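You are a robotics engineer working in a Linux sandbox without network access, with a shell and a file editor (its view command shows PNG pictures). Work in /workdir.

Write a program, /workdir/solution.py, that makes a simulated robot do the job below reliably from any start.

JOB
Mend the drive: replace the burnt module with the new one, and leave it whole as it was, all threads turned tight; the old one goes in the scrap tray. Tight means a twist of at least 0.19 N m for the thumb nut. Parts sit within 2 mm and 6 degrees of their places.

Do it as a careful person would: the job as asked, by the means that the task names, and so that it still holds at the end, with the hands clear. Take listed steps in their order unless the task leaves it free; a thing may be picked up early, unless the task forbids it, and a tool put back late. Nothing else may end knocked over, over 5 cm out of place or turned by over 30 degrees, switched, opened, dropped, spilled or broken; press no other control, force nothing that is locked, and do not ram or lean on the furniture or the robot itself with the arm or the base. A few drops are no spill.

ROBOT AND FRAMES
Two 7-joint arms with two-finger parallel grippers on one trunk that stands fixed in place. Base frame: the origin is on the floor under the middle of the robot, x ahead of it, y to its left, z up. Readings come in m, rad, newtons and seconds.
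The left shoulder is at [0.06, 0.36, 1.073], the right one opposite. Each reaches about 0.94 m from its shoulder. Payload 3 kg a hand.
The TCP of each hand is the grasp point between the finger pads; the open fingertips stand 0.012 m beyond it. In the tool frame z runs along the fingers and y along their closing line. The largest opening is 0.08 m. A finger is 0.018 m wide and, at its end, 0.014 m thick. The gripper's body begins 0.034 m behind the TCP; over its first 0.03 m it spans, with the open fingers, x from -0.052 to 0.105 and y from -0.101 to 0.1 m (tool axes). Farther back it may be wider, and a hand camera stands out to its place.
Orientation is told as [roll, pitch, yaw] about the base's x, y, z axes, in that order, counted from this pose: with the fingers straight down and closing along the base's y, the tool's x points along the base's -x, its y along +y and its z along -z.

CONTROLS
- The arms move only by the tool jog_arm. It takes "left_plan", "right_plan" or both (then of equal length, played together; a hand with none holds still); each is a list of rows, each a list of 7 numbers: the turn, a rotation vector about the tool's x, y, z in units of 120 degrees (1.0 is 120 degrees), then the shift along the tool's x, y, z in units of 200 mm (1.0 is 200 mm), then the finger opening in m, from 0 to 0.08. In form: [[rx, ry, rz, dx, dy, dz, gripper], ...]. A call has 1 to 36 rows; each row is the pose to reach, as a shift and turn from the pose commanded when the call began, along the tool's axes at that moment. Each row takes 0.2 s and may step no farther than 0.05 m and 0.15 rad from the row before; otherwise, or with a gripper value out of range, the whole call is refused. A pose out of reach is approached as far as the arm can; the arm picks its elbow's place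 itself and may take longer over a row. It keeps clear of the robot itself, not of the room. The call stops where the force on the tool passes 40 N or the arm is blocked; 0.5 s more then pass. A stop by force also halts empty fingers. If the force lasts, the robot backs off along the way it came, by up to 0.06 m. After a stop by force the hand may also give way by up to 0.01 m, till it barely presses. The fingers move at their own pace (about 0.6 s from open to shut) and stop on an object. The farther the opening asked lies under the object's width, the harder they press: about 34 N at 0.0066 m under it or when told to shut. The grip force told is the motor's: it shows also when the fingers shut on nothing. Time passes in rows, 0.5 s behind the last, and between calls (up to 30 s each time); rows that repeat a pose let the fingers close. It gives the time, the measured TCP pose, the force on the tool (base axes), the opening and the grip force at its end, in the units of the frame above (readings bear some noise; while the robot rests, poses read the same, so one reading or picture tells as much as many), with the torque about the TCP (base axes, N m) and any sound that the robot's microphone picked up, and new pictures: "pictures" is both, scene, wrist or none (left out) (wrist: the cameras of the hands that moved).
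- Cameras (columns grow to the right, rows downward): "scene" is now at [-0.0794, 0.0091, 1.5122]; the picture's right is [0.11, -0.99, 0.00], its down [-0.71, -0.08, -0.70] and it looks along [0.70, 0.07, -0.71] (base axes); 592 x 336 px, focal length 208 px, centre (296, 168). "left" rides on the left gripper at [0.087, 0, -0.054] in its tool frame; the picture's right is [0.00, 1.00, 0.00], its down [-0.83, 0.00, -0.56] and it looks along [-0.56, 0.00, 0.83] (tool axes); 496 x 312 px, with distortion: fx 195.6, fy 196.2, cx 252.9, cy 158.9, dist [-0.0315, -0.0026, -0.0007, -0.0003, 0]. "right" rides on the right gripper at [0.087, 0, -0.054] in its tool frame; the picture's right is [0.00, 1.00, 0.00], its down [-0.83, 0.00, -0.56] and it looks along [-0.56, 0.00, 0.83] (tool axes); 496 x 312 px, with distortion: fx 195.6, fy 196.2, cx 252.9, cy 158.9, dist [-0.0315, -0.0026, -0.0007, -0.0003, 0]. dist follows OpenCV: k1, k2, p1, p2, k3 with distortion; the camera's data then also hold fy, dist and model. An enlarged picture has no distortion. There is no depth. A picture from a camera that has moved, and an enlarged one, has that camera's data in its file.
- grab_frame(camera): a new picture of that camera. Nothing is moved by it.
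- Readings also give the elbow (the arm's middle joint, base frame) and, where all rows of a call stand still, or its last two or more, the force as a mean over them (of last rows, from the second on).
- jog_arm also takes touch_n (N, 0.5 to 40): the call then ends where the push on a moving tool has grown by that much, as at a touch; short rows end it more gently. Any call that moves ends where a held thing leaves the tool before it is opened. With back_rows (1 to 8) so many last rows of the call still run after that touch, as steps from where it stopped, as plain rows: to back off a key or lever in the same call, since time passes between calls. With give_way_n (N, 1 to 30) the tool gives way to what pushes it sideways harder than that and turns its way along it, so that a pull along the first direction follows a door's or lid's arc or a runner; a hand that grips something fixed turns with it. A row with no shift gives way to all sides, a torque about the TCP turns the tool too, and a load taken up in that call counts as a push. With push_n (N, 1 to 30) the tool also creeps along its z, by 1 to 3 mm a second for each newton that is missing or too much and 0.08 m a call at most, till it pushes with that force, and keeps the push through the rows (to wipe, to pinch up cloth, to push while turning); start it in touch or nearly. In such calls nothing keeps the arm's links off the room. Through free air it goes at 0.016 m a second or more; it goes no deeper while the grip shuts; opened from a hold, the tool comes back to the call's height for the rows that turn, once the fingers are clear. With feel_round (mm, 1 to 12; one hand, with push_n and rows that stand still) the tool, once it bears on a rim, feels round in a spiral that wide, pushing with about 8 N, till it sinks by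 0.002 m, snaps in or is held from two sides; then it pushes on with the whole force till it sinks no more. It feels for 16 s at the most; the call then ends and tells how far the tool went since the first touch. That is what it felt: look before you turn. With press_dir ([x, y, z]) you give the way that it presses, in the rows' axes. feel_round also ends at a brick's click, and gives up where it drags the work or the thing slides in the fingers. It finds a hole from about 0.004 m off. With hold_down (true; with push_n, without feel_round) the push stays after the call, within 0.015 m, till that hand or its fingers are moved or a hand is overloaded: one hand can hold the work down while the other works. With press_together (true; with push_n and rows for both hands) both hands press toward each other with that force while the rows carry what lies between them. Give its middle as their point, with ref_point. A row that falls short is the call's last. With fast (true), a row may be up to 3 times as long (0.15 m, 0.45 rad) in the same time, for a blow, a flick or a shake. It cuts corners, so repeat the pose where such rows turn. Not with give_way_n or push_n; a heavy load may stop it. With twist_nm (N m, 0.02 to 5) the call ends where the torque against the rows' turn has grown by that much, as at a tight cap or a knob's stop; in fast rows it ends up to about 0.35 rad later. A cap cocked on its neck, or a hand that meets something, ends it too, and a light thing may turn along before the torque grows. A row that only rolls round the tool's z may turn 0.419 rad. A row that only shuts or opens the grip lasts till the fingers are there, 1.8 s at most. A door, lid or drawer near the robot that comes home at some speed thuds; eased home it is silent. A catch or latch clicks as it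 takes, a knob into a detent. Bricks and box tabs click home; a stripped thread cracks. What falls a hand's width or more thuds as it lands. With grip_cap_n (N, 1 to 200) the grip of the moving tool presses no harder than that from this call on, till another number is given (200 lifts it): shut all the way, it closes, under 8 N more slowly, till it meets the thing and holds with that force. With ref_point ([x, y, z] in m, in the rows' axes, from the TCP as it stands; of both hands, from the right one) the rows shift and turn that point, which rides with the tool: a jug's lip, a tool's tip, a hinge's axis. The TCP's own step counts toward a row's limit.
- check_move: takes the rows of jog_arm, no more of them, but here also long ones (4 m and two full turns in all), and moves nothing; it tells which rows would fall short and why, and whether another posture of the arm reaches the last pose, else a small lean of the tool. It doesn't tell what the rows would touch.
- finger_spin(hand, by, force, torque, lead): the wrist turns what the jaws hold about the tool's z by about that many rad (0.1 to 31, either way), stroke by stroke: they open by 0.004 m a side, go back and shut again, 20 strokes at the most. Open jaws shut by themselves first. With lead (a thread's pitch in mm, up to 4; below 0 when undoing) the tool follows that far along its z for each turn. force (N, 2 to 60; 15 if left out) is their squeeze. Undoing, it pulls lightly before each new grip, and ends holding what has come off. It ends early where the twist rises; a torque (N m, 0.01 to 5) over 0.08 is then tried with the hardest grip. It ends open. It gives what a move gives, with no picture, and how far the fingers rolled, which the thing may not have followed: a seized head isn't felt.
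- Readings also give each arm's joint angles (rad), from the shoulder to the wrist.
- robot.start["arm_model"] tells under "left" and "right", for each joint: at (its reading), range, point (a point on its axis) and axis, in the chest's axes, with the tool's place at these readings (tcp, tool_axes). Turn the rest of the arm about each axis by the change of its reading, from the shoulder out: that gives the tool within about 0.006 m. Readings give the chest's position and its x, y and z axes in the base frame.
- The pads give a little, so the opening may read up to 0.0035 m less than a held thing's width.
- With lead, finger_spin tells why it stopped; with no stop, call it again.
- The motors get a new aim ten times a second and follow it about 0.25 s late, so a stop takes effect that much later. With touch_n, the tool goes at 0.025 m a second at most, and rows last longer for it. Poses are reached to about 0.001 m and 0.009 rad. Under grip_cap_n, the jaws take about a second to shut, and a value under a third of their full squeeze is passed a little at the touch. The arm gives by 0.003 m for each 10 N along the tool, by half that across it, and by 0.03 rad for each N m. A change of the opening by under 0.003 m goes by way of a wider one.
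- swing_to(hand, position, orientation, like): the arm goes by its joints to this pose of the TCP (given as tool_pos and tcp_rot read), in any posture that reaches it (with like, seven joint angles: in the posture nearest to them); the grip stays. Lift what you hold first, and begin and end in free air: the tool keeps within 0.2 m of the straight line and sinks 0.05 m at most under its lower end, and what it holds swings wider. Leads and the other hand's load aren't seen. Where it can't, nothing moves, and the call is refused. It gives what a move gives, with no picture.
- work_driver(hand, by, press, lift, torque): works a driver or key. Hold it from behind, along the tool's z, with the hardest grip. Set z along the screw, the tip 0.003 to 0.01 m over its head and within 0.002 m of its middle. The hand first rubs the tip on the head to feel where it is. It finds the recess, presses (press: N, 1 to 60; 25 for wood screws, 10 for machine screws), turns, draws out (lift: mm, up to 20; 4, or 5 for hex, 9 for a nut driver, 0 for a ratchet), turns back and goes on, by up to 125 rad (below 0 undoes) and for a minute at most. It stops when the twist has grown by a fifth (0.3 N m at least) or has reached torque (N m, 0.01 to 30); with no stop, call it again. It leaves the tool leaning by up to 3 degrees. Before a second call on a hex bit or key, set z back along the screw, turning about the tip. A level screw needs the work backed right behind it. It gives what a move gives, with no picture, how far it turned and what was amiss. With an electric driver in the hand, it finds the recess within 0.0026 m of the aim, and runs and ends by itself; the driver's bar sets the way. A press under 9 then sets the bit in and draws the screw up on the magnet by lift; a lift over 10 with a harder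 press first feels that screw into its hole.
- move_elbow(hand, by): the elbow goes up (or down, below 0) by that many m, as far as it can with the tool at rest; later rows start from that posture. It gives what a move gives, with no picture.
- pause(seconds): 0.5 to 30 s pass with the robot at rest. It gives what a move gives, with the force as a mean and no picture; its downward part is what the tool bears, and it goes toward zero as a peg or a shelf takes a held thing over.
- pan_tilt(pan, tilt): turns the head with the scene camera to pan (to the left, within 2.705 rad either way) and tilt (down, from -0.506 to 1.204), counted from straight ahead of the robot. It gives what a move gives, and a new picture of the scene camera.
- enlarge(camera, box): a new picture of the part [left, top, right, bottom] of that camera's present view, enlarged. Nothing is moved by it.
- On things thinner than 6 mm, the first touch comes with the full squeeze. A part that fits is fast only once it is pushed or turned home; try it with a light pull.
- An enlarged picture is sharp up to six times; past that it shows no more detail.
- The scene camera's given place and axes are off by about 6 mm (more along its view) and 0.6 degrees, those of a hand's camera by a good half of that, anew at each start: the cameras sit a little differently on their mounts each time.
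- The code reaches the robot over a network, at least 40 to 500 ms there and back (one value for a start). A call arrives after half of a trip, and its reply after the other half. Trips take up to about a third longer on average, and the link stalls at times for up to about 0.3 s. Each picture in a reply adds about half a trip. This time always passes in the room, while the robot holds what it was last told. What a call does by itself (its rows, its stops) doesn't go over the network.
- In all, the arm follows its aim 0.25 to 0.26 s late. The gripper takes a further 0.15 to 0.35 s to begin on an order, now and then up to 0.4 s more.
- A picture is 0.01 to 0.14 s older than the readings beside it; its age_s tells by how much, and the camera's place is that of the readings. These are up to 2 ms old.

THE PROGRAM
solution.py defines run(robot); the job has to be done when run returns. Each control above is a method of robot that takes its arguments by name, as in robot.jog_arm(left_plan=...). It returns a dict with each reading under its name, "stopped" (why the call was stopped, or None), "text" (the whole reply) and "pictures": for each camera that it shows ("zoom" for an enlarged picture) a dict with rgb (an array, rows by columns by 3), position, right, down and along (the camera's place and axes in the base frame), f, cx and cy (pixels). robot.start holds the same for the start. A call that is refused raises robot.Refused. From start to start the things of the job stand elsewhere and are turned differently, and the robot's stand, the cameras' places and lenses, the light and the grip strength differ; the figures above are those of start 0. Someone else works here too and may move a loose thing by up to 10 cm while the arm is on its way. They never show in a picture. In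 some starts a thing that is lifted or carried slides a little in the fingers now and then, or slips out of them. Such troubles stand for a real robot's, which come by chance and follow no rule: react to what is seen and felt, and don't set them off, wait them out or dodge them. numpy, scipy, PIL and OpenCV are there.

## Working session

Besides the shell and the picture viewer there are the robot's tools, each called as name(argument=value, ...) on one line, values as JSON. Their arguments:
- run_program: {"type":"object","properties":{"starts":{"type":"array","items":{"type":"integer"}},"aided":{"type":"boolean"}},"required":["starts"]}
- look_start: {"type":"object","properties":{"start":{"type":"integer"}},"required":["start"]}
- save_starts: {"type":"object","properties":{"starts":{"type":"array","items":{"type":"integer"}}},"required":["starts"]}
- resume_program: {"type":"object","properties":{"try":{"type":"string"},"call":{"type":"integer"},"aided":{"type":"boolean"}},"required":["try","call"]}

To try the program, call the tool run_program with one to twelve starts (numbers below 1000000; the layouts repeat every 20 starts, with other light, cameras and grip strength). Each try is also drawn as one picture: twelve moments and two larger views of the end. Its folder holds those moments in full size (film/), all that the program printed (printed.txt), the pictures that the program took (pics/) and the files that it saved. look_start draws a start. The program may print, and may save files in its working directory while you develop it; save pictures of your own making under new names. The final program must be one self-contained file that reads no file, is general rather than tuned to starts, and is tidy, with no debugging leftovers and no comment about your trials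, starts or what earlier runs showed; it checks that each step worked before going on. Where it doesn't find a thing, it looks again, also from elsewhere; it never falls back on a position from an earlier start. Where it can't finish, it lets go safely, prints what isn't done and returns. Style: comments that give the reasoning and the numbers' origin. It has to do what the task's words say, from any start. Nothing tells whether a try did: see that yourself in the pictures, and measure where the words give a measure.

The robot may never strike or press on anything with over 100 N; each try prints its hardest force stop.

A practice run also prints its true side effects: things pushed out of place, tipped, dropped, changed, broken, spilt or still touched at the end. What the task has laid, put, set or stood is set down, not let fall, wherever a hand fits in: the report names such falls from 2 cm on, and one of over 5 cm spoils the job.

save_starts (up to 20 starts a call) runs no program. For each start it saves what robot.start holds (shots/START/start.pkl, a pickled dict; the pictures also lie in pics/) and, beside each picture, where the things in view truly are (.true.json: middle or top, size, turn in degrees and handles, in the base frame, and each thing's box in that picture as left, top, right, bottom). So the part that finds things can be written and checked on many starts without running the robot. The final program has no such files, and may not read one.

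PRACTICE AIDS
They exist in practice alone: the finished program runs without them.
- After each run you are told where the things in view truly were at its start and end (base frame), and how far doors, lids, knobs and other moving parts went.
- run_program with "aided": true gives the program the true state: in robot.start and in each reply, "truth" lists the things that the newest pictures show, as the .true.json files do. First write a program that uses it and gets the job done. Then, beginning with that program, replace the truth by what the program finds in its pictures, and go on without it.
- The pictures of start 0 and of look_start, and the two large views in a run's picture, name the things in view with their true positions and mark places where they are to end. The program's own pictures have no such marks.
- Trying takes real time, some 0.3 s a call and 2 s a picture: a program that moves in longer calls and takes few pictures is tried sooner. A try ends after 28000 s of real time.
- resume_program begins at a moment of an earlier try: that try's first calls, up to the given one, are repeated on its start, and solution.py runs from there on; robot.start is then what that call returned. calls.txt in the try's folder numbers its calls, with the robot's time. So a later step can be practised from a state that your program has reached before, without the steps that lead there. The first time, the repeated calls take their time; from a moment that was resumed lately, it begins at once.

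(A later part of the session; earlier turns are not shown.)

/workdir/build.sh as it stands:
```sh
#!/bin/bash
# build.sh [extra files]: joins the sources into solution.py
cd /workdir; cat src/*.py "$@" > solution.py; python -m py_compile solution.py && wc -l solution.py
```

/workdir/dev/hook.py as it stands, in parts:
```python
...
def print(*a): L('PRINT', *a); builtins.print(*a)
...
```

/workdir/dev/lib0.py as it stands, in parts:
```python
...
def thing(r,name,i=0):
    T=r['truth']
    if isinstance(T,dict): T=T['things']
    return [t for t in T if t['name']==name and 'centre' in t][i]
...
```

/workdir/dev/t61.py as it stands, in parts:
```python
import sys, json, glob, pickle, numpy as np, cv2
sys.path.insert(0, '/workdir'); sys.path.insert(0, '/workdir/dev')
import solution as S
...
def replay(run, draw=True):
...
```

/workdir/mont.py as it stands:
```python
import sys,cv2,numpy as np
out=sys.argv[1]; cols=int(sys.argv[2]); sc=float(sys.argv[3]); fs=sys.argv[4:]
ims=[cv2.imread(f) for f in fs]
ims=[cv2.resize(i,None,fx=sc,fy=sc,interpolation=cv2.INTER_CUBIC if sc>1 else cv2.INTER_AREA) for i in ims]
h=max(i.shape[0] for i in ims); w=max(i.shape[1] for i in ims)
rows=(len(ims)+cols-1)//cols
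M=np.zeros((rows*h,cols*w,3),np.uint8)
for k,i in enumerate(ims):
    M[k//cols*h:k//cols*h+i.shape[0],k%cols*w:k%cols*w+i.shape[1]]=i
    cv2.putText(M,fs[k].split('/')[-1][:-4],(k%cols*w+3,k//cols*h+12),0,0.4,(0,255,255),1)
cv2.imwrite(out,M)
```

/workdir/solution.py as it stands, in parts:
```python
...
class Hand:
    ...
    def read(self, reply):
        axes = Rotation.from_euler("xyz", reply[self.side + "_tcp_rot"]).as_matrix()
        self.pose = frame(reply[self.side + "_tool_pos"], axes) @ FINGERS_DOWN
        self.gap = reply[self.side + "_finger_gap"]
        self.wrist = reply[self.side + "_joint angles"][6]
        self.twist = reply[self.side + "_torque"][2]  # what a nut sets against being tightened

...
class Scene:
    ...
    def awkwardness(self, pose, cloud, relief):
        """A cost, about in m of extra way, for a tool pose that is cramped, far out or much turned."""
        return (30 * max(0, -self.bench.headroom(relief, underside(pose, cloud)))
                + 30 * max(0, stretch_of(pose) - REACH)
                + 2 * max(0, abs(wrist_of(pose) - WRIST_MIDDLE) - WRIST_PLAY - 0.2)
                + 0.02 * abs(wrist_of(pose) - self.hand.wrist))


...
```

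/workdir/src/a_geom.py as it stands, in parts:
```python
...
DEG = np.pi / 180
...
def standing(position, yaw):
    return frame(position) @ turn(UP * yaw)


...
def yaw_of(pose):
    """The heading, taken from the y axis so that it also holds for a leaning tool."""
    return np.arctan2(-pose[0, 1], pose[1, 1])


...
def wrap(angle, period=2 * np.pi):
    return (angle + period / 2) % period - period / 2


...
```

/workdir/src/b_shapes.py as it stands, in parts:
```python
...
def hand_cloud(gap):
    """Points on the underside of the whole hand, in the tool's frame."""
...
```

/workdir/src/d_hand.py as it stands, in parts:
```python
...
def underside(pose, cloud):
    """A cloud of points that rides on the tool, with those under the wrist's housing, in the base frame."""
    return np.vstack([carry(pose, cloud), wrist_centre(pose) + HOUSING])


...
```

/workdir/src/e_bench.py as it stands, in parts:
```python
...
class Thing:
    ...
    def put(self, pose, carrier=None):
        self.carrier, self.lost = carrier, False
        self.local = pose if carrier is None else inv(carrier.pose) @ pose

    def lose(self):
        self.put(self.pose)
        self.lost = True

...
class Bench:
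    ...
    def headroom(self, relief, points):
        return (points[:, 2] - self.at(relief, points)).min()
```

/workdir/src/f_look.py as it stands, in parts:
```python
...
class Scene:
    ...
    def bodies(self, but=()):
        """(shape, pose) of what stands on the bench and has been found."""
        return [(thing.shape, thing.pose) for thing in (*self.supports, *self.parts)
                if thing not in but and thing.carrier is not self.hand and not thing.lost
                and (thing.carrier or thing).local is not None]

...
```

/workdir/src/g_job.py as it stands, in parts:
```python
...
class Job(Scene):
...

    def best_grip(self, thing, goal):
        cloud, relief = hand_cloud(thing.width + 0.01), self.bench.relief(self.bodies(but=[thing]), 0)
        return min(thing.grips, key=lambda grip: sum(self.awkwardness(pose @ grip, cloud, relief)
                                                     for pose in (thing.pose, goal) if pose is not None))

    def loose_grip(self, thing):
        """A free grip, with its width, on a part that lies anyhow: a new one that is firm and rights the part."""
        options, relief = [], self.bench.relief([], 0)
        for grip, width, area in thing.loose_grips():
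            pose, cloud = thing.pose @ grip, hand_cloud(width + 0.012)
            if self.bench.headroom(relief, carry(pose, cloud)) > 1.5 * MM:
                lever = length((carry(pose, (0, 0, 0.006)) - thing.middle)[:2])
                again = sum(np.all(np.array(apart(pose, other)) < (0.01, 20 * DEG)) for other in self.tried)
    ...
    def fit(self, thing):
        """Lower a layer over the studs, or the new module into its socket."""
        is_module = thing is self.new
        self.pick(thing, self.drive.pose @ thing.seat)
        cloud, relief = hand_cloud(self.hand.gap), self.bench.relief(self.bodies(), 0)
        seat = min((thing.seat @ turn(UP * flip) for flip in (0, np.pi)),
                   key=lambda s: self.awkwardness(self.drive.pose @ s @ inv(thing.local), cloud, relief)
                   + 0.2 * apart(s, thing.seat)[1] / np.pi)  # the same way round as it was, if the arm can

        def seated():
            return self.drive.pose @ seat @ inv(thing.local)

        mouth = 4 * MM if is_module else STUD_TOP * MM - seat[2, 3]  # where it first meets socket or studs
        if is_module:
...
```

View /workdir/v/s.png

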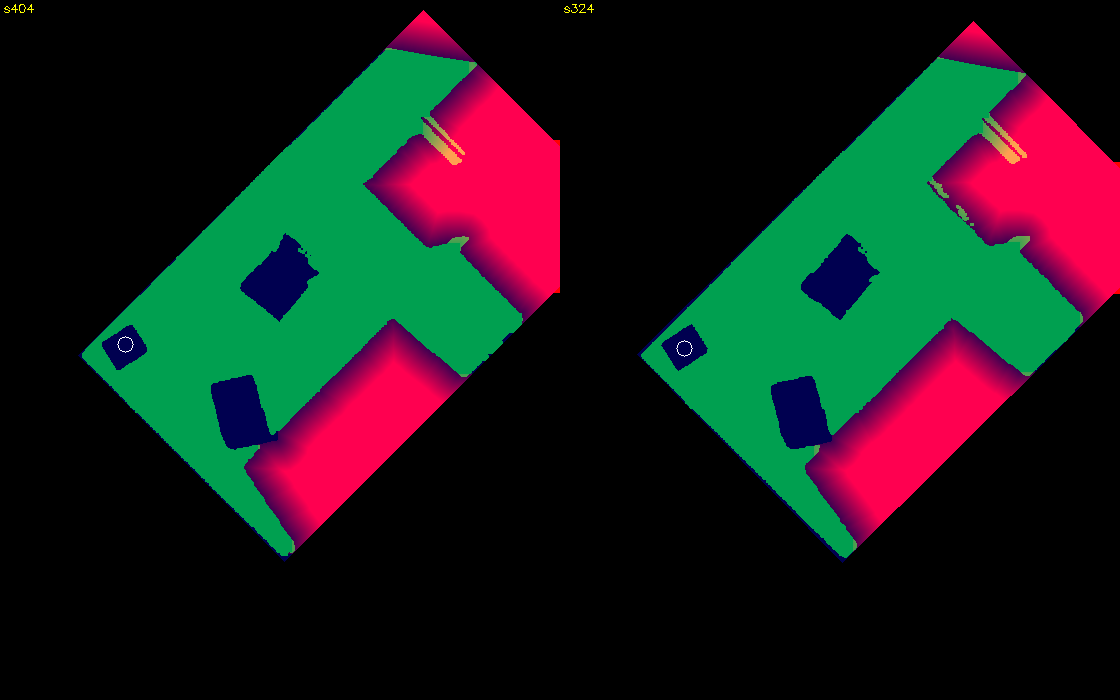

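```bash
cd /workdir; grep -n "def hand_cloud" -B1 -A16 src/b_shapes.py; grep -n "def drive_shape" -A22 src/b_shapes.py; cat > dev/t62.py <<'E'
import sys; sys.path.insert(0, '/workdir/dev')
from t61 import *
rng = np.random.default_rng(0)
for run in sys.argv[1:]:
    job = replay(run, False); base = job.drive.pose; new = job.new; bad = []; badb = []; rooms = []
    for k in range(150):
        job.drive.put(standing(base[:3, 3] + (*rng.uniform(-4e-3, 4e-3, 2), 0), yaw_of(base) + rng.uniform(-4, 4) * DEG))
        goal = job.drive.pose @ new.seat; job.burnt.lose()
        g = job.best_grip(new, goal); bad.append(round(yaw_of(goal @ g) / DEG))
        cloud, relief = hand_cloud(new.width + 0.01), job.bench.relief(job.bodies(but=[new]), 0)
        rooms.append(round(1e3 * job.bench.headroom(relief, underside(goal @ new.grips[0], cloud))))
        job.burnt.put(goal, job.drive); g = job.best_grip(job.burnt, None); badb.append(round(yaw_of(goal @ g) / DEG))
    f = lambda v: np.mean(np.abs(wrap((np.array(v) - np.median(v)) * DEG)) > 1.5)
    print('  new: other grip in %.0f%%, burnt: %.0f%%' % (100 * f(bad), 100 * f(badb)), 'headrooms', dict(zip(*np.unique(rooms, return_counts=True))))
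E
OMP_NUM_THREADS=1 python dev/t62.py 052_start404 052_start406 052_start405 052_start401 | sed 's/np.int64//g'
```

```text
207-@lru_cache(maxsize=16)
208:def hand_cloud(gap):
209-    """Points on the underside of the whole hand, in the tool's frame."""
210-    inner = gap / MM / 2
211-    fingers = grid(spread(9, 3), inner + np.linspace(0, 14, 6), [12, 4, -4, -12])
212-    links = np.vstack([grid(spread(9, 3), [inner + 14 + out], [-out]) for out in range(2, 34, 3)])
213-    body = grid(spread(20, 4), np.arange(0, 102, 4), [-34.5])
214-    back_box = grid(np.arange(-52, -20, 4), np.arange(0, 17, 4), [-45])
215-    camera = grid(np.arange(21, 106, 4), np.arange(0, 25, 4), [-49])
216-    wrist = grid(spread(56, 8), np.arange(0, 57, 8), [-110, -180, -250])
217-    half = np.vstack([fingers, links, body, back_box, camera, wrist]) * MM
218-    return np.vstack([half, half * (1, -1, 1)])
219-
220-
105:def drive_shape():
106-    shape = Shape(2.5)
107-    shape.block(0, 0, 0, 17.3, 150, 110)
108-    shape.solid(0, 0, 17, BOARD_TOP, 142, 102)
109-    shape.rect(0, 0, BOARD_TOP, 142, 102)
110-    shape.step = 1.5
111-    for side in (-1, 1):
112-        shape.post(STUD_X * side, 0, BOARD_TOP, STUD_TOP - 0.7, 6)  # the tip is chamfered
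113-        shape.post(61, 34.2 * side, BOARD_TOP, 37.1, 13.7)  # capacitor
114-        shape.ring(61, 34.2 * side, 37.1, 9.9)
115-    shape.walls(BOARD_TOP, 23.8, 47.3, 39.3, 2)  # socket
116-    for z in (BOARD_TOP, 23.8):
117-        shape.rect(0, 0, z, 47.3, 39.3)
118-        shape.rect(0, 0, z, 43.3, 35.3)
119-    shape.block(-63.3, 24.8, BOARD_TOP, 32.2, 11.7, 40.5)  # terminal block
120-    for screw in (-1.5, -0.5, 0.5, 1.5):
121-        shape.ring(-63.3, 24.8 + screw * 10.1, 32.2, 4.6)
122-    return shape
123-
124-
125-def module_shape():
126-    shape = Shape()
127-    shape.block(0, 0, 0, 12.4, 39.5, 31.7, 0.8)  # 40 x 32, less its rounded edges
052_start404 new -57 drive -129 [[(33, 0.03, 4), (-39, 0.01, 4)], [(-147, 0.04, 4), (141, 0.61, 1)]]
  new: other grip in 1%, burnt: 1% headrooms {(-63): (2), (1): (61), (2): (34), (3): (12), (4): (41)}
052_start406 new -34 drive -160 [[(56, 0.07, 4), (-70, 0.02, 2)], [(-124, 0.03, 4), (110, 1.11, 2)]]
  new: other grip in 0%, burnt: 0% headrooms {(1): (80), (2): (35), (3): (12), (4): (23)}
052_start405 new -38 drive -90 [[(52, 0.03, 4), (0, 0.0, 4)], [(-128, 0.03, 4), (180, 0.72, 4)]]
  new: other grip in 0%, burnt: 0% headrooms {(1): (80), (2): (21), (4): (49)}
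052_start401 new -37 drive -163 [[(53, 0.04, 4), (-73, 0.02, 4)], [(-127, 0.03, 4), (107, 0.77, 2)]]
  new: other grip in 0%, burnt: 0% headrooms {(1): (71), (2): (59), (3): (15), (4): (5)}
```

```bash
cd /workdir; ls runs/047_start304 | head -20; ls runs/047_start304/pics/*.png | sed 's/.*\///' | head -24 | tr '\n' ' '; echo; if [ -f runs/047_start304/log.txt ]; then grep -n "TROUBLE" runs/047_start304/log.txt | head -3; fi; awk 'NR>=78 && NR<=104' runs/047_start304/calls.txt | tr '\n' ';'; echo; grep -l "slipped out" runs/0[2-5]*/printed.txt | while read f; do echo "$f: $(grep -c 'slipped out' $f) $(grep 'slipped out' $f | head -1 | cut -c18-50) | $(tail -1 $f | cut -c1-60)"; done; ls runs | grep -E '^0[2-5]' | wc -l
```

```text
calls.txt
film
film.png
pics
printed.txt
solution.py
000_left.png 000_right.png 000_scene.png 004_left.png 005_left.png 007_left.png 010_zoom.png 012_zoom.png 015_zoom.png 018_zoom.png 059_zoom.png 061_zoom.png 069_zoom.png 104_zoom.png 110_left.png 111_zoom.png 113_zoom.png 116_zoom.png 118_zoom.png 121_left.png 122_zoom.png 124_zoom.png 127_zoom.png 129_zoom.png 
78 221.7 s jog_arm;79 223.2 s jog_arm;80 223.3 s enlarge;81 226.1 s jog_arm;82 227.3 s jog_arm;83 228.7 s jog_arm;84 232.8 s jog_arm;85 232.8 s grab_frame;86 237.2 s enlarge;87 244.8 s jog_arm;88 244.9 s enlarge;89 249.4 s jog_arm;90 249.5 s enlarge;91 254.4 s jog_arm;92 254.5 s enlarge;93 263.0 s jog_arm;94 263.1 s grab_frame;95 268.2 s enlarge;96 272.1 s jog_arm;97 272.2 s enlarge;98 277.3 s jog_arm;99 277.3 s enlarge;100 282.2 s jog_arm;101 282.3 s enlarge;102 290.5 s jog_arm;103 290.6 s grab_frame;104 294.9 s enlarge;
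runs/025_start6/printed.txt: 1 slipped out of the fingers; tryin | Stopped, as the burnt module doesn't lie upright. Not done: 
runs/026_start3/printed.txt: 4 the burnt module slipped out of t | The drive is mended, both nuts are tight and the burnt modul
runs/026_start5/printed.txt: 1 the burnt module slipped out of t | 
runs/026_start6/printed.txt: 1 the burnt module slipped out of t | 
runs/027_start0/printed.txt: 1 the first nut slipped out of the  | Stopped, as there is no room for the fingers round the first
runs/027_start19/printed.txt: 3 the finger guard slipped out of t | The drive is mended, both nuts are tight and the burnt modul
runs/027_start5/printed.txt: 5 the second nut slipped out of the | Stopped, as the first nut has slid in the fingers. Not done:
runs/027_start8/printed.txt: 2 the first nut slipped out of the  | The drive is mended, both nuts are tight and the burnt modul
runs/033_start9/printed.txt: 1 the first nut slipped out of the  | 
runs/035_start7/printed.txt: 1 the first nut slipped out of the  | Trying again, as the heat sink sits 2.7 mm off its place.
runs/036_start11/printed.txt: 1 the fan slipped out of the finger | Stopped, as the arm was stopped: the pose is out of reach. N
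runs/036_start9/printed.txt: 2 the heat sink slipped out of the  | The drive is mended, both nuts are tight and the burnt modul
runs/038_start35/printed.txt: 2 the burnt module slipped out of t | The drive is mended, both nuts are tight and the burnt modul
runs/038_start39/printed.txt: 1 the heat sink slipped out of the  | The drive is mended, both nuts are tight and the burnt modul
runs/040_start102/printed.txt: 2 the second nut slipped out of the | The drive is mended, both nuts are tight and the burnt modul
runs/040_start104/printed.txt: 3 the new module slipped out of the | Stopped, as the fingers met something on the way to the seco
runs/040_start107/printed.txt: 1 the new module slipped out of the | The drive is mended, both nuts are tight and the burnt modul
runs/040_start114/printed.txt: 1 the burnt module slipped out of t | The drive is mended, both nuts are tight and the burnt modul
runs/041_start120/printed.txt: 1 the fan slipped out of the finger | The drive is mended, both nuts are tight and the burnt modul
runs/041_start124/printed.txt: 2 the first nut slipped out of the  | The drive is mended, both nuts are tight and the burnt modul
runs/041_start125/printed.txt: 1 the heat sink slipped out of the  | The drive is mended, both nuts are tight and the burnt modul
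runs/042_start1/printed.txt: 2 the heat sink slipped out of the  | The drive is mended, both nuts are tight and the burnt modul
runs/042_start11/printed.txt: 5 the first nut slipped out of the  | The drive is mended, both nuts are tight and the burnt modul
runs/042_start14/printed.txt: 4 the heat sink slipped out of the  | Stopped, as the finger guard can't be stood up. Not done: fi
runs/042_start16/printed.txt: 3 the finger guard slipped out of t | The drive is mended, both nuts are tight and the burnt modul
runs/042_start18/printed.txt: 3 the fan slipped out of the finger | Stopped, as there is no room for the fingers round the secon
runs/042_start19/printed.txt: 4 the new module slipped out of the | The drive is mended, both nuts are tight and the burnt modul
runs/042_start2/printed.txt: 2 the finger guard slipped out of t | The drive is mended, both nuts are tight and the burnt modul
runs/042_start3/printed.txt: 2 the heat sink slipped out of the  | The drive is mended, both nuts are tight and the burnt modul
runs/042_start4/printed.txt: 1 the heat sink slipped out of the  | The drive is mended, both nuts are tight and the burnt modul
runs/042_start7/printed.txt: 2 the fan slipped out of the finger | The drive is mended, both nuts are tight and the burnt modul
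runs/042_start9/printed.txt: 2 the first nut slipped out of the  | The drive is mended, both nuts are tight and the burnt modul
runs/044_start0/printed.txt: 2 the first nut slipped out of the  | The drive is mended, both nuts are tight and the burnt modul
runs/044_start11/printed.txt: 4 the first nut slipped out of the  | The drive is mended, both nuts are tight and the burnt modul
runs/044_start14/printed.txt: 1 the heat sink slipped out of the  | Stopped, as the arm was stopped: the pose is out of reach. N
runs/044_start18/printed.txt: 4 the fan slipped out of the finger | The drive is mended, both nuts are tight and the burnt modul
runs/044_start19/printed.txt: 1 the fan slipped out of the finger | The drive is mended, both nuts are tight and the burnt modul
runs/044_start202/printed.txt: 1 the first nut slipped out of the  | The drive is mended, both nuts are tight and the burnt modul
runs/044_start203/printed.txt: 1 the fan slipped out of the finger | Stopped, as the burnt module can't be laid in the tray from 
runs/044_start205/printed.txt: 3 the fan slipped out of the finger | The drive is mended, both nuts are tight and the burnt modul
runs/044_start208/printed.txt: 3 the fan slipped out of the finger | The drive is mended, both nuts are tight and the burnt modul
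runs/044_start216/printed.txt: 2 the finger guard slipped out of t | The drive is mended, both nuts are tight and the burnt modul
runs/044_start7/printed.txt: 2 the fan slipped out of the finger | The drive is mended, both nuts are tight and the burnt modul
runs/047_start304/printed.txt: 1 the second nut slipped out of the | Stopped, as the second nut isn't found. Not done: take the s
runs/047_start305/printed.txt: 2 the heat sink slipped out of the  | The drive is mended, both nuts are tight and the burnt modul
runs/048_start305/printed.txt: 2 the heat sink slipped out of the  | The drive is mended, both nuts are tight and the burnt modul
runs/050_start112/printed.txt: 4 the finger guard slipped out of t | The drive is mended, both nuts are tight and the burnt modul
runs/050_start139/printed.txt: 4 the first nut slipped out of the  | The drive is mended, both nuts are tight and the burnt modul
runs/050_start18/printed.txt: 4 the fan slipped out of the finger | The drive is mended, both nuts are tight and the burnt modul
runs/050_start216/printed.txt: 2 the finger guard slipped out of t | The drive is mended, both nuts are tight and the burnt modul
runs/050_start302/printed.txt: 2 the finger guard slipped out of t | The drive is mended, both nuts are tight and the burnt modul
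runs/050_start304/printed.txt: 4 the finger guard slipped out of t | The drive is mended, both nuts are tight and the burnt modul
runs/050_start305/printed.txt: 4 the finger guard slipped out of t | The drive is mended, both nuts are tight and the burnt modul
runs/051_start325/printed.txt: 1 the first nut slipped out of the  | The drive is mended, both nuts are tight and the burnt modul
runs/052_start404/printed.txt: 1 the new module slipped out of the | The drive is mended, both nuts are tight and the burnt modul
runs/052_start409/printed.txt: 1 the heat sink slipped out of the  | The drive is mended, both nuts are tight and the burnt modul
169
```

```bash
cd /workdir; p=runs/047_start304/pics; awk 'NR>=70 && NR<=86' runs/047_start304/calls.txt | tr '\n' ';'; python mont.py v/m304.png 3 1 $p/059_zoom.png $p/069_zoom.png $p/104_zoom.png $p/110_left.png $p/111_zoom.png $p/121_left.png; diff <(sed -n '/def unscrew/,/def start_nut/p;/def lift/,/def release/p' runs/047_start304/solution.py) <(sed -n '/def unscrew/,/def start_nut/p;/def lift/,/def release/p' solution.py) && echo "same unscrew"
```

```text
70 197.3 s jog_arm;71 200.7 s jog_arm;72 204.1 s jog_arm;73 207.7 s jog_arm;74 211.3 s jog_arm;75 214.9 s jog_arm;76 218.5 s jog_arm;77 220.5 s jog_arm;78 221.7 s jog_arm;79 223.2 s jog_arm;80 223.3 s enlarge;81 226.1 s jog_arm;82 227.3 s jog_arm;83 228.7 s jog_arm;84 232.8 s jog_arm;85 232.8 s grab_frame;86 237.2 s enlarge;same unscrew
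```

View /workdir/v/m304.png

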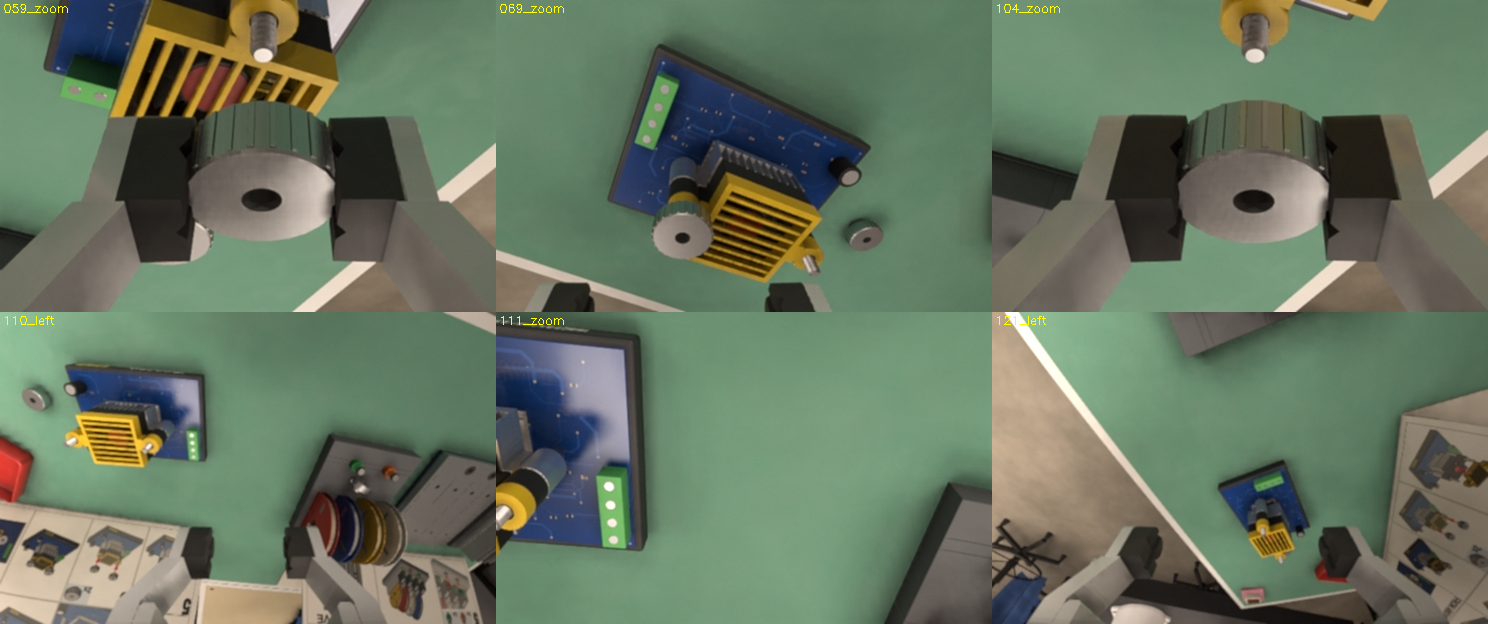

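```bash
cd /workdir; cp solution.py old/final_c13.py; python - <<'E'
p='src/g_job.py'; s=open(p).read()
old='''    def best_grip(self, thing, goal):
        cloud, relief = hand_cloud(thing.width + 0.01), self.bench.relief(self.bodies(but=[thing]), 0)
        return min(thing.grips, key=lambda grip: sum(self.awkwardness(pose @ grip, cloud, relief)
                                                     for pose in (thing.pose, goal) if pose is not None))
'''
new='''    def best_grip(self, thing, goal):
        """The handiest grip for where the part is and for its goal in the drive, if it has one.

        In the drive every grip has room, but less than a cell of the chart, so the drive is left out there.
        """
        cloud, costs = hand_cloud(thing.width + 0.01), np.zeros(len(thing.grips))
        for pose, in_drive in ((thing.pose, thing.carrier is self.drive), (goal, True)):
            if pose is not None:
                relief = self.bench.relief(self.bodies(but=[thing, self.drive] if in_drive else [thing]), 0)
                costs += [self.awkwardness(pose @ grip, cloud, relief) for grip in thing.grips]
        return thing.grips[np.argmin(costs)]
'''
assert s.count(old)==1; s=s.replace(old,new)
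old='''        cloud, relief = hand_cloud(self.hand.gap), self.bench.relief(self.bodies(), 0)
        seat = min('''
new='''        cloud, relief = hand_cloud(self.hand.gap), self.bench.relief(self.bodies(but=[self.drive]), 0)
        seat = min('''
assert s.count(old)==1; s=s.replace(old,new)
open(p,'w').write(s)
E
./build.sh; diff old/final_c13.py solution.py; OMP_NUM_THREADS=1 python dev/t62.py 052_start404 052_start400 | sed 's/np.int64//g'; grep -n "carrier is self.drive\|, self.drive)" src/*.py
```

```text
1908 solution.py
1377,1379c1377,1386
<         cloud, relief = hand_cloud(thing.width + 0.01), self.bench.relief(self.bodies(but=[thing]), 0)
<         return min(thing.grips, key=lambda grip: sum(self.awkwardness(pose @ grip, cloud, relief)
<                                                      for pose in (thing.pose, goal) if pose is not None))
---
>         """The handiest grip for where the part is and for its goal in the drive, if it has one.
> 
>         In the drive every grip has room, but less than a cell of the chart, so the drive is left out there.
>         """
>         cloud, costs = hand_cloud(thing.width + 0.01), np.zeros(len(thing.grips))
>         for pose, in_drive in ((thing.pose, thing.carrier is self.drive), (goal, True)):
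>             if pose is not None:
>                 relief = self.bench.relief(self.bodies(but=[thing, self.drive] if in_drive else [thing]), 0)
>                 costs += [self.awkwardness(pose @ grip, cloud, relief) for grip in thing.grips]
>         return thing.grips[np.argmin(costs)]
1574c1581
<         cloud, relief = hand_cloud(self.hand.gap), self.bench.relief(self.bodies(), 0)
---
>         cloud, relief = hand_cloud(self.hand.gap), self.bench.relief(self.bodies(but=[self.drive]), 0)
052_start404 new -57 drive -129 [[(33, 0.03, 4), (-39, 0.01, 4)], [(-147, 0.04, 4), (141, 0.61, 1)]]
  new: other grip in 0%, burnt: 0% headrooms {(-63): (2), (1): (61), (2): (34), (3): (12), (4): (41)}
052_start400 new -36 drive -140 [[(54, 0.03, 4), (-50, 0.01, 2)], [(-126, 0.04, 4), (130, 5.46, -66)]]
  new: other grip in 0%, burnt: 0% headrooms {(-63): (2), (1): (68), (2): (32), (3): (5), (4): (43)}
src/f_look.py:155:        nut.put(standing(seat[:3, 3] + UP * height, yaw_of(nut.pose)), self.drive)
src/g_job.py:148:        for pose, in_drive in ((thing.pose, thing.carrier is self.drive), (goal, True)):
src/g_job.py:206:                thing.put(thing.pose, self.drive)
src/g_job.py:211:            if thing.carrier is self.drive or (is_handy and self.is_free(thing.pose @ grip, thing.width + 0.01)):
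src/g_job.py:522:        nut.put(standing([*carry(self.drive.pose, stud)[:2], nut.pose[2, 3]], yaw_of(self.hand.pose)), self.drive)
src/g_job.py:567:            nut.put(standing(nut.pose[:3, 3], yaw_of(self.hand.pose)), self.drive)
src/g_job.py:598:            nut.put(standing(nut.pose[:3, 3], yaw_of(self.hand.pose)), self.drive)
```

run_program(starts=[500,501,502,503,504,505,506,507,508,509,510,519])

```text
start 500: the program ran to its end; ended at 881 s after 462 calls; force stops 0; side effects: none; picture: runs/053_start500/film.png
truly, at the start (base frame, m): motor drive middle [0.812, 0.095, 0.787], turned -140.0 degrees; new module middle [0.564, -0.011, 0.755], turned -38.0 degrees; drive heat sink middle [0.812, 0.094, 0.786], turned -140.0 degrees; drive fan middle [0.812, 0.094, 0.805], turned -140.0 degrees; finger guard middle [0.812, 0.095, 0.818], turned -140.0 degrees; thumb nut middle [0.84, 0.118, 0.83], turned -140.0 degrees; thumb nut middle [0.785, 0.071, 0.83], turned -140.0 degrees; scrap tray top [0.672, -0.05, 0.744], turned -135.0 degrees; scrap tray middle [0.672, -0.05, 0.752], turned -135.0 degrees; spares plate middle [0.564, -0.011, 0.744], turned -128.0 degrees; motor drive leaflet middle [0.923, -0.061, 0.873], turned -136.0 degrees
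truly, at the end (base frame, m): motor drive middle [0.791, 0.102, 0.787], turned -139.0 degrees; new module middle [0.791, 0.102, 0.767], turned -139.0 degrees; drive heat sink middle [0.791, 0.102, 0.786], turned -139.0 degrees; drive fan middle [0.792, 0.102, 0.805], turned -139.0 degrees; finger guard middle [0.791, 0.102, 0.818], turned -139.0 degrees; thumb nut middle [0.818, 0.126, 0.83], turned 87.0 degrees; thumb nut middle [0.764, 0.079, 0.83], turned -86.0 degrees; burnt module middle [0.672, -0.051, 0.751], turned -150.0 degrees; scrap tray top [0.672, -0.05, 0.744], turned -135.0 degrees; spares plate middle [0.564, -0.011, 0.744], turned -128.0 degrees; scrap tray middle [0.672, -0.05, 0.752], turned -135.0 degrees
The drive is mended, both nuts are tight and the burnt module lies in the scrap tray.

start 501: the program ran to its end; ended at 888 s after 446 calls; force stops 0; side effects: none; picture: runs/053_start501/film.png
truly, at the start (base frame, m): motor drive middle [0.649, 0.241, 0.787], turned -163.0 degrees; new module middle [0.38, 0.078, 0.755], turned -38.0 degrees; drive heat sink middle [0.649, 0.241, 0.786], turned -163.0 degrees; drive fan middle [0.649, 0.241, 0.805], turned -163.0 degrees; finger guard middle [0.649, 0.241, 0.818], turned -163.0 degrees; thumb nut middle [0.683, 0.251, 0.83], turned -163.0 degrees; thumb nut middle [0.615, 0.23, 0.83], turned -163.0 degrees; scrap tray top [0.617, 0.023, 0.744], turned -25.0 degrees; spares plate middle [0.38, 0.078, 0.744], turned -128.0 degrees; scrap tray middle [0.617, 0.023, 0.752], turned -25.0 degrees
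truly, at the end (base frame, m): motor drive middle [0.635, 0.247, 0.787], turned -163.0 degrees; new module middle [0.635, 0.247, 0.767], turned -162.0 degrees; drive heat sink middle [0.635, 0.247, 0.786], turned -163.0 degrees; drive fan middle [0.634, 0.246, 0.805], turned -163.0 degrees; finger guard middle [0.634, 0.247, 0.818], turned -163.0 degrees; thumb nut middle [0.669, 0.257, 0.83], turned 55.0 degrees; thumb nut middle [0.6, 0.236, 0.83], turned 44.0 degrees; burnt module middle [0.617, 0.02, 0.751], turned 155.0 degrees; scrap tray top [0.617, 0.023, 0.744], turned -25.0 degrees; spares plate middle [0.38, 0.078, 0.744], turned -128.0 degrees; scrap tray middle [0.617, 0.023, 0.752], turned -25.0 degrees
The drive is mended, both nuts are tight and the burnt module lies in the scrap tray.

start 502: the program ran to its end; ended at 767 s after 424 calls; force stops 0; side effects: none; picture: runs/053_start502/film.png
truly, at the start (base frame, m): motor drive middle [0.66, 0.193, 0.787], turned -119.0 degrees; new module middle [0.415, 0.03, 0.755], turned -27.0 degrees; drive heat sink middle [0.66, 0.193, 0.786], turned -119.0 degrees; drive fan middle [0.66, 0.193, 0.805], turned -119.0 degrees; finger guard middle [0.66, 0.193, 0.818], turned -119.0 degrees; thumb nut middle [0.677, 0.225, 0.83], turned -119.0 degrees; thumb nut middle [0.643, 0.162, 0.83], turned -119.0 degrees; scrap tray top [0.53, -0.05, 0.744], turned -135.0 degrees; motor drive leaflet middle [0.814, -0.012, 0.873], turned -136.0 degrees; scrap tray middle [0.53, -0.05, 0.752], turned -135.0 degrees; spares plate middle [0.415, 0.03, 0.744], turned -117.0 degrees
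truly, at the end (base frame, m): motor drive middle [0.659, 0.193, 0.787], turned -117.0 degrees; new module middle [0.659, 0.193, 0.767], turned -117.0 degrees; drive heat sink middle [0.659, 0.193, 0.786], turned -117.0 degrees; drive fan middle [0.659, 0.193, 0.805], turned -117.0 degrees; finger guard middle [0.659, 0.192, 0.818], turned -117.0 degrees; thumb nut middle [0.675, 0.225, 0.83], turned 95.0 degrees; thumb nut middle [0.642, 0.161, 0.83], turned -126.0 degrees; burnt module middle [0.532, -0.047, 0.751], turned -139.0 degrees; scrap tray top [0.53, -0.05, 0.744], turned -135.0 degrees; spares plate middle [0.415, 0.03, 0.744], turned -117.0 degrees; scrap tray middle [0.53, -0.05, 0.752], turned -135.0 degrees
The drive is mended, both nuts are tight and the burnt module lies in the scrap tray.

start 503: the program ran to its end; ended at 771 s after 426 calls; force stops 0; side effects: none; picture: runs/053_start503/film.png
truly, at the start (base frame, m): motor drive middle [0.768, 0.138, 0.787], turned -129.0 degrees; new module middle [0.445, 0.008, 0.755], turned -60.0 degrees; drive heat sink middle [0.768, 0.138, 0.786], turned -129.0 degrees; drive fan middle [0.768, 0.138, 0.805], turned -129.0 degrees; finger guard middle [0.768, 0.138, 0.818], turned -129.0 degrees; thumb nut middle [0.791, 0.166, 0.83], turned -129.0 degrees; thumb nut middle [0.746, 0.11, 0.83], turned -129.0 degrees; scrap tray top [0.558, -0.093, 0.744], turned 166.0 degrees; scrap tray middle [0.558, -0.093, 0.752], turned 166.0 degrees; motor drive leaflet middle [0.798, -0.119, 0.873], turned -135.0 degrees; spares plate middle [0.445, 0.008, 0.744], turned -150.0 degrees; placer nozzle middle [0.868, 0.371, 0.769], turned -135.0 degrees
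truly, at the end (base frame, m): motor drive middle [0.766, 0.138, 0.787], turned -126.0 degrees; new module middle [0.766, 0.138, 0.767], turned -126.0 degrees; drive heat sink middle [0.765, 0.138, 0.786], turned -127.0 degrees; drive fan middle [0.765, 0.138, 0.805], turned -127.0 degrees; finger guard middle [0.765, 0.138, 0.818], turned -127.0 degrees; thumb nut middle [0.787, 0.167, 0.83], turned 86.0 degrees; thumb nut middle [0.744, 0.109, 0.83], turned 100.0 degrees; burnt module middle [0.557, -0.093, 0.751], turned 166.0 degrees; scrap tray top [0.558, -0.093, 0.744], turned 166.0 degrees; spares plate middle [0.445, 0.008, 0.744], turned -150.0 degrees; placer nozzle middle [0.868, 0.371, 0.769], turned -135.0 degrees; mini reel middle [0.919, 0.285, 0.793], turned -135.0 degrees
The drive is mended, both nuts are tight and the burnt module lies in the scrap tray.

start 504: the program ran to its end; ended at 807 s after 405 calls; force stops 0; side effects: none; picture: runs/053_start504/film.png
truly, at the start (base frame, m): motor drive middle [0.663, 0.245, 0.787], turned -129.0 degrees; new module middle [0.35, 0.107, 0.755], turned -57.0 degrees; drive heat sink middle [0.663, 0.245, 0.786], turned -129.0 degrees; drive fan middle [0.663, 0.245, 0.805], turned -129.0 degrees; finger guard middle [0.663, 0.245, 0.818], turned -129.0 degrees; thumb nut middle [0.686, 0.273, 0.83], turned -129.0 degrees; thumb nut middle [0.64, 0.217, 0.83], turned -129.0 degrees; scrap tray top [0.575, -0.011, 0.744], turned -77.0 degrees; spares plate middle [0.35, 0.107, 0.744], turned -147.0 degrees; scrap tray middle [0.575, -0.011, 0.752], turned -77.0 degrees
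truly, at the end (base frame, m): motor drive middle [0.664, 0.245, 0.787], turned -129.0 degrees; new module middle [0.664, 0.245, 0.767], turned -129.0 degrees; drive heat sink middle [0.664, 0.244, 0.786], turned -129.0 degrees; drive fan middle [0.663, 0.244, 0.805], turned -129.0 degrees; finger guard middle [0.664, 0.244, 0.818], turned -129.0 degrees; thumb nut middle [0.686, 0.273, 0.83], turned 100.0 degrees; thumb nut middle [0.641, 0.217, 0.83], turned 152.0 degrees; burnt module middle [0.574, -0.008, 0.751], turned -82.0 degrees; scrap tray top [0.575, -0.011, 0.744], turned -77.0 degrees; spares plate middle [0.35, 0.107, 0.744], turned -147.0 degrees; scrap tray middle [0.575, -0.011, 0.752], turned -77.0 degrees
The drive is mended, both nuts are tight and the burnt module lies in the scrap tray.

start 505: the program ran to its end; ended at 761 s after 417 calls; force stops 0; side effects: none; picture: runs/053_start505/film.png
truly, at the start (base frame, m): motor drive middle [0.745, 0.137, 0.787], turned -90.0 degrees; new module middle [0.505, -0.022, 0.755], turned -41.0 degrees; drive heat sink middle [0.745, 0.137, 0.786], turned -90.0 degrees; drive fan middle [0.745, 0.137, 0.805], turned -90.0 degrees; finger guard middle [0.745, 0.137, 0.818], turned -90.0 degrees; thumb nut middle [0.745, 0.173, 0.83], turned -90.0 degrees; thumb nut middle [0.745, 0.101, 0.83], turned -90.0 degrees; scrap tray top [0.601, -0.12, 0.744], turned -135.0 degrees; scrap tray middle [0.601, -0.12, 0.752], turned -135.0 degrees; spares plate middle [0.505, -0.022, 0.744], turned -131.0 degrees
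truly, at the end (base frame, m): motor drive middle [0.739, 0.138, 0.787], turned -91.0 degrees; new module middle [0.739, 0.138, 0.767], turned -91.0 degrees; drive heat sink middle [0.739, 0.137, 0.786], turned -91.0 degrees; drive fan middle [0.739, 0.138, 0.805], turned -91.0 degrees; finger guard middle [0.739, 0.138, 0.818], turned -91.0 degrees; thumb nut middle [0.739, 0.174, 0.83], turned 138.0 degrees; thumb nut middle [0.739, 0.102, 0.83], turned -32.0 degrees; burnt module middle [0.601, -0.121, 0.751], turned -135.0 degrees; scrap tray top [0.601, -0.12, 0.744], turned -135.0 degrees; spares plate middle [0.505, -0.022, 0.744], turned -131.0 degrees
The drive is mended, both nuts are tight and the burnt module lies in the scrap tray.

start 506: the program ran to its end; ended at 491 s after 183 calls; force stops 0; side effects: none; picture: runs/053_start506/film.png
truly, at the start (base frame, m): motor drive middle [0.667, 0.054, 0.787], turned -160.0 degrees; new module middle [0.523, -0.071, 0.755], turned -32.0 degrees; drive heat sink middle [0.667, 0.054, 0.786], turned -160.0 degrees; drive fan middle [0.667, 0.054, 0.805], turned -160.0 degrees; finger guard middle [0.667, 0.054, 0.818], turned -160.0 degrees; thumb nut middle [0.701, 0.066, 0.83], turned -160.0 degrees; thumb nut middle [0.633, 0.041, 0.83], turned -160.0 degrees; scrap tray top [0.601, -0.191, 0.744], turned -135.0 degrees; scrap tray middle [0.601, -0.191, 0.752], turned -135.0 degrees; spares plate middle [0.523, -0.071, 0.744], turned -122.0 degrees; motor drive leaflet middle [0.88, -0.172, 0.873], turned -137.0 degrees
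truly, at the end (base frame, m): motor drive middle [0.666, 0.054, 0.787], turned -160.0 degrees; new module middle [0.523, -0.071, 0.755], turned -32.0 degrees; drive heat sink middle [0.621, 0.16, 0.752], turned -160.0 degrees; drive fan middle [0.72, 0.201, 0.747], turned -160.0 degrees; finger guard middle [0.682, -0.07, 0.745], turned 156.0 degrees; thumb nut middle [0.779, 0.13, 0.747], turned 65.0 degrees; thumb nut middle [0.539, 0.019, 0.747], turned 111.0 degrees; burnt module middle [0.669, -0.146, 0.747], turned 152.0 degrees; scrap tray top [0.601, -0.191, 0.744], turned -135.0 degrees; spares plate middle [0.523, -0.071, 0.744], turned -122.0 degrees; scrap tray middle [0.601, -0.191, 0.752], turned -135.0 degrees
Trying again, as the burnt module slipped out of the fingers.
Trying again, as there is no room for the fingers round the burnt module.
Trying again, as there is no room for the fingers round the burnt module.
Trying again, as there is no room for the fingers round the burnt module.
Trying again, as there is no room for the fingers round the burnt module.
Trying again, as there is no room for the fingers round the burnt module.
Trying again, as there is no room for the fingers round the burnt module.
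Stopped, as there is no room for the fingers round the burnt module. Not done: scrap the burnt module; fit the new module; fit the heat sink; fit the fan; fit the finger guard; screw the first nut on; screw the second nut on; tighten the second nut; tighten the first nut; slide the drive back; check the drive

start 507: the program ran to its end; ended at 737 s after 441 calls; force stops 0; side effects: none; picture: runs/053_start507/film.png
truly, at the start (base frame, m): motor drive middle [0.64, 0.216, 0.787], turned -133.0 degrees; new module middle [0.394, 0.021, 0.755], turned -50.0 degrees; drive heat sink middle [0.641, 0.216, 0.786], turned -133.0 degrees; drive fan middle [0.641, 0.216, 0.805], turned -133.0 degrees; finger guard middle [0.64, 0.216, 0.818], turned -133.0 degrees; thumb nut middle [0.665, 0.242, 0.83], turned -133.0 degrees; thumb nut middle [0.616, 0.19, 0.83], turned -133.0 degrees; scrap tray top [0.527, -0.084, 0.744], turned -148.0 degrees; spares plate middle [0.394, 0.021, 0.744], turned -140.0 degrees; scrap tray middle [0.527, -0.084, 0.752], turned -148.0 degrees; placer nozzle middle [0.868, 0.371, 0.769], turned -135.0 degrees
truly, at the end (base frame, m): motor drive middle [0.634, 0.216, 0.787], turned -136.0 degrees; new module middle [0.634, 0.216, 0.767], turned -135.0 degrees; drive heat sink middle [0.635, 0.216, 0.786], turned -136.0 degrees; drive fan middle [0.634, 0.216, 0.805], turned -136.0 degrees; finger guard middle [0.634, 0.216, 0.818], turned -136.0 degrees; thumb nut middle [0.66, 0.242, 0.83], turned 97.0 degrees; thumb nut middle [0.609, 0.191, 0.83], turned 143.0 degrees; burnt module middle [0.527, -0.084, 0.751], turned -162.0 degrees; scrap tray top [0.527, -0.084, 0.744], turned -148.0 degrees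; spares plate middle [0.394, 0.021, 0.744], turned -140.0 degrees
The drive is mended, both nuts are tight and the burnt module lies in the scrap tray.

start 508: the program ran to its end; ended at 755 s after 430 calls; force stops 0; side effects: none; picture: runs/053_start508/film.png
truly, at the start (base frame, m): motor drive middle [0.77, 0.065, 0.787], turned -123.0 degrees; new module middle [0.488, -0.151, 0.755], turned -44.0 degrees; drive heat sink middle [0.77, 0.065, 0.786], turned -123.0 degrees; drive fan middle [0.77, 0.065, 0.805], turned -123.0 degrees; finger guard middle [0.77, 0.065, 0.818], turned -123.0 degrees; thumb nut middle [0.79, 0.095, 0.83], turned -123.0 degrees; thumb nut middle [0.75, 0.035, 0.83], turned -123.0 degrees; burnt module middle [0.77, 0.065, 0.767], turned -123.0 degrees; scrap tray top [0.614, -0.188, 0.744], turned 66.0 degrees; scrap tray middle [0.614, -0.188, 0.752], turned 66.0 degrees; spares plate middle [0.488, -0.151, 0.744], turned -134.0 degrees; motor drive leaflet middle [0.833, -0.226, 0.873], turned -135.0 degrees
truly, at the end (base frame, m): motor drive middle [0.77, 0.064, 0.787], turned -120.0 degrees; new module middle [0.77, 0.063, 0.767], turned -120.0 degrees; drive heat sink middle [0.77, 0.063, 0.786], turned -120.0 degrees; drive fan middle [0.77, 0.064, 0.805], turned -120.0 degrees; finger guard middle [0.77, 0.063, 0.818], turned -120.0 degrees; thumb nut middle [0.788, 0.095, 0.83], turned 89.0 degrees; thumb nut middle [0.752, 0.032, 0.83], turned -173.0 degrees; burnt module middle [0.617, -0.192, 0.751], turned -129.0 degrees; scrap tray top [0.614, -0.188, 0.744], turned 66.0 degrees; placer nozzle middle [0.903, 0.265, 0.769], turned -135.0 degrees
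The drive is mended, both nuts are tight and the burnt module lies in the scrap tray.

start 509: the program ran to its end; ended at 805 s after 420 calls; force stops 0; side effects: none; picture: runs/053_start509/film.png
truly, at the start (base frame, m): motor drive middle [0.703, 0.079, 0.787], turned -150.0 degrees; new module middle [0.437, -0.018, 0.755], turned -57.0 degrees; drive heat sink middle [0.703, 0.079, 0.786], turned -150.0 degrees; drive fan middle [0.703, 0.079, 0.805], turned -150.0 degrees; finger guard middle [0.703, 0.079, 0.818], turned -150.0 degrees; thumb nut middle [0.734, 0.097, 0.83], turned -150.0 degrees; thumb nut middle [0.672, 0.06, 0.83], turned -150.0 degrees; scrap tray top [0.546, -0.086, 0.744], turned 171.0 degrees; motor drive leaflet middle [0.747, -0.146, 0.873], turned -135.0 degrees; scrap tray middle [0.546, -0.086, 0.752], turned 171.0 degrees; spares plate middle [0.437, -0.018, 0.744], turned -147.0 degrees
truly, at the end (base frame, m): motor drive middle [0.695, 0.083, 0.787], turned -148.0 degrees; new module middle [0.695, 0.083, 0.767], turned -149.0 degrees; drive heat sink middle [0.695, 0.083, 0.786], turned -149.0 degrees; drive fan middle [0.695, 0.082, 0.805], turned -149.0 degrees; finger guard middle [0.695, 0.082, 0.818], turned -149.0 degrees; thumb nut middle [0.726, 0.101, 0.83], turned 87.0 degrees; thumb nut middle [0.665, 0.064, 0.83], turned 140.0 degrees; burnt module middle [0.546, -0.088, 0.751], turned 171.0 degrees; scrap tray top [0.546, -0.086, 0.744], turned 171.0 degrees; spares plate middle [0.437, -0.018, 0.744], turned -147.0 degrees; scrap tray middle [0.546, -0.086, 0.752], turned 171.0 degrees
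The drive is mended, both nuts are tight and the burnt module lies in the scrap tray.

start 510: the program ran to its end; ended at 1022 s after 454 calls; force stops 0; side effects: none; picture: runs/053_start510/film.png
truly, at the start (base frame, m): motor drive middle [0.701, 0.069, 0.787], turned -134.0 degrees; new module middle [0.439, -0.028, 0.755], turned -44.0 degrees; drive heat sink middle [0.701, 0.069, 0.786], turned -134.0 degrees; drive fan middle [0.701, 0.069, 0.805], turned -134.0 degrees; finger guard middle [0.701, 0.069, 0.818], turned -134.0 degrees; thumb nut middle [0.726, 0.095, 0.83], turned -134.0 degrees; thumb nut middle [0.677, 0.043, 0.83], turned -134.0 degrees; scrap tray top [0.601, -0.12, 0.744], turned -135.0 degrees; scrap tray middle [0.601, -0.12, 0.752], turned -135.0 degrees; motor drive leaflet middle [0.84, -0.133, 0.873], turned -135.0 degrees; spares plate middle [0.439, -0.028, 0.744], turned -134.0 degrees
truly, at the end (base frame, m): motor drive middle [0.7, 0.072, 0.787], turned -133.0 degrees; new module middle [0.7, 0.072, 0.767], turned 47.0 degrees; drive heat sink middle [0.7, 0.072, 0.786], turned -133.0 degrees; drive fan middle [0.7, 0.072, 0.805], turned -133.0 degrees; finger guard middle [0.699, 0.072, 0.818], turned -133.0 degrees; thumb nut middle [0.724, 0.098, 0.83], turned 82.0 degrees; thumb nut middle [0.675, 0.046, 0.83], turned -132.0 degrees; burnt module middle [0.602, -0.12, 0.751], turned -150.0 degrees; scrap tray top [0.601, -0.12, 0.744], turned -135.0 degrees; spares plate middle [0.439, -0.028, 0.744], turned -135.0 degrees
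Trying again, as the new module slipped out of the fingers.
The drive is mended, both nuts are tight and the burnt module lies in the scrap tray.

start 519: the program ran to its end; ended at 774 s after 438 calls; force stops 0; side effects: none; picture: runs/053_start519/film.png
truly, at the start (base frame, m): motor drive middle [0.774, 0.066, 0.787], turned -161.0 degrees; new module middle [0.467, -0.109, 0.755], turned -41.0 degrees; drive heat sink middle [0.774, 0.065, 0.786], turned -161.0 degrees; drive fan middle [0.774, 0.065, 0.805], turned -161.0 degrees; finger guard middle [0.774, 0.066, 0.818], turned -161.0 degrees; thumb nut middle [0.808, 0.077, 0.83], turned -161.0 degrees; thumb nut middle [0.74, 0.054, 0.83], turned -161.0 degrees; scrap tray top [0.701, -0.124, 0.744], turned 22.0 degrees; scrap tray middle [0.701, -0.124, 0.752], turned 22.0 degrees; spares plate middle [0.467, -0.109, 0.744], turned -131.0 degrees; motor drive leaflet middle [0.909, -0.205, 0.873], turned -132.0 degrees
truly, at the end (base frame, m): motor drive middle [0.748, 0.073, 0.787], turned -164.0 degrees; new module middle [0.747, 0.073, 0.767], turned -165.0 degrees; drive heat sink middle [0.748, 0.074, 0.786], turned -164.0 degrees; drive fan middle [0.747, 0.073, 0.805], turned -164.0 degrees; finger guard middle [0.747, 0.073, 0.818], turned -164.0 degrees; thumb nut middle [0.782, 0.083, 0.83], turned -53.0 degrees; thumb nut middle [0.713, 0.063, 0.83], turned 140.0 degrees; burnt module middle [0.7, -0.126, 0.751], turned -156.0 degrees; scrap tray top [0.701, -0.124, 0.744], turned 22.0 degrees; spares plate middle [0.467, -0.109, 0.744], turned -131.0 degrees
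The drive is mended, both nuts are tight and the burnt module lies in the scrap tray.
```

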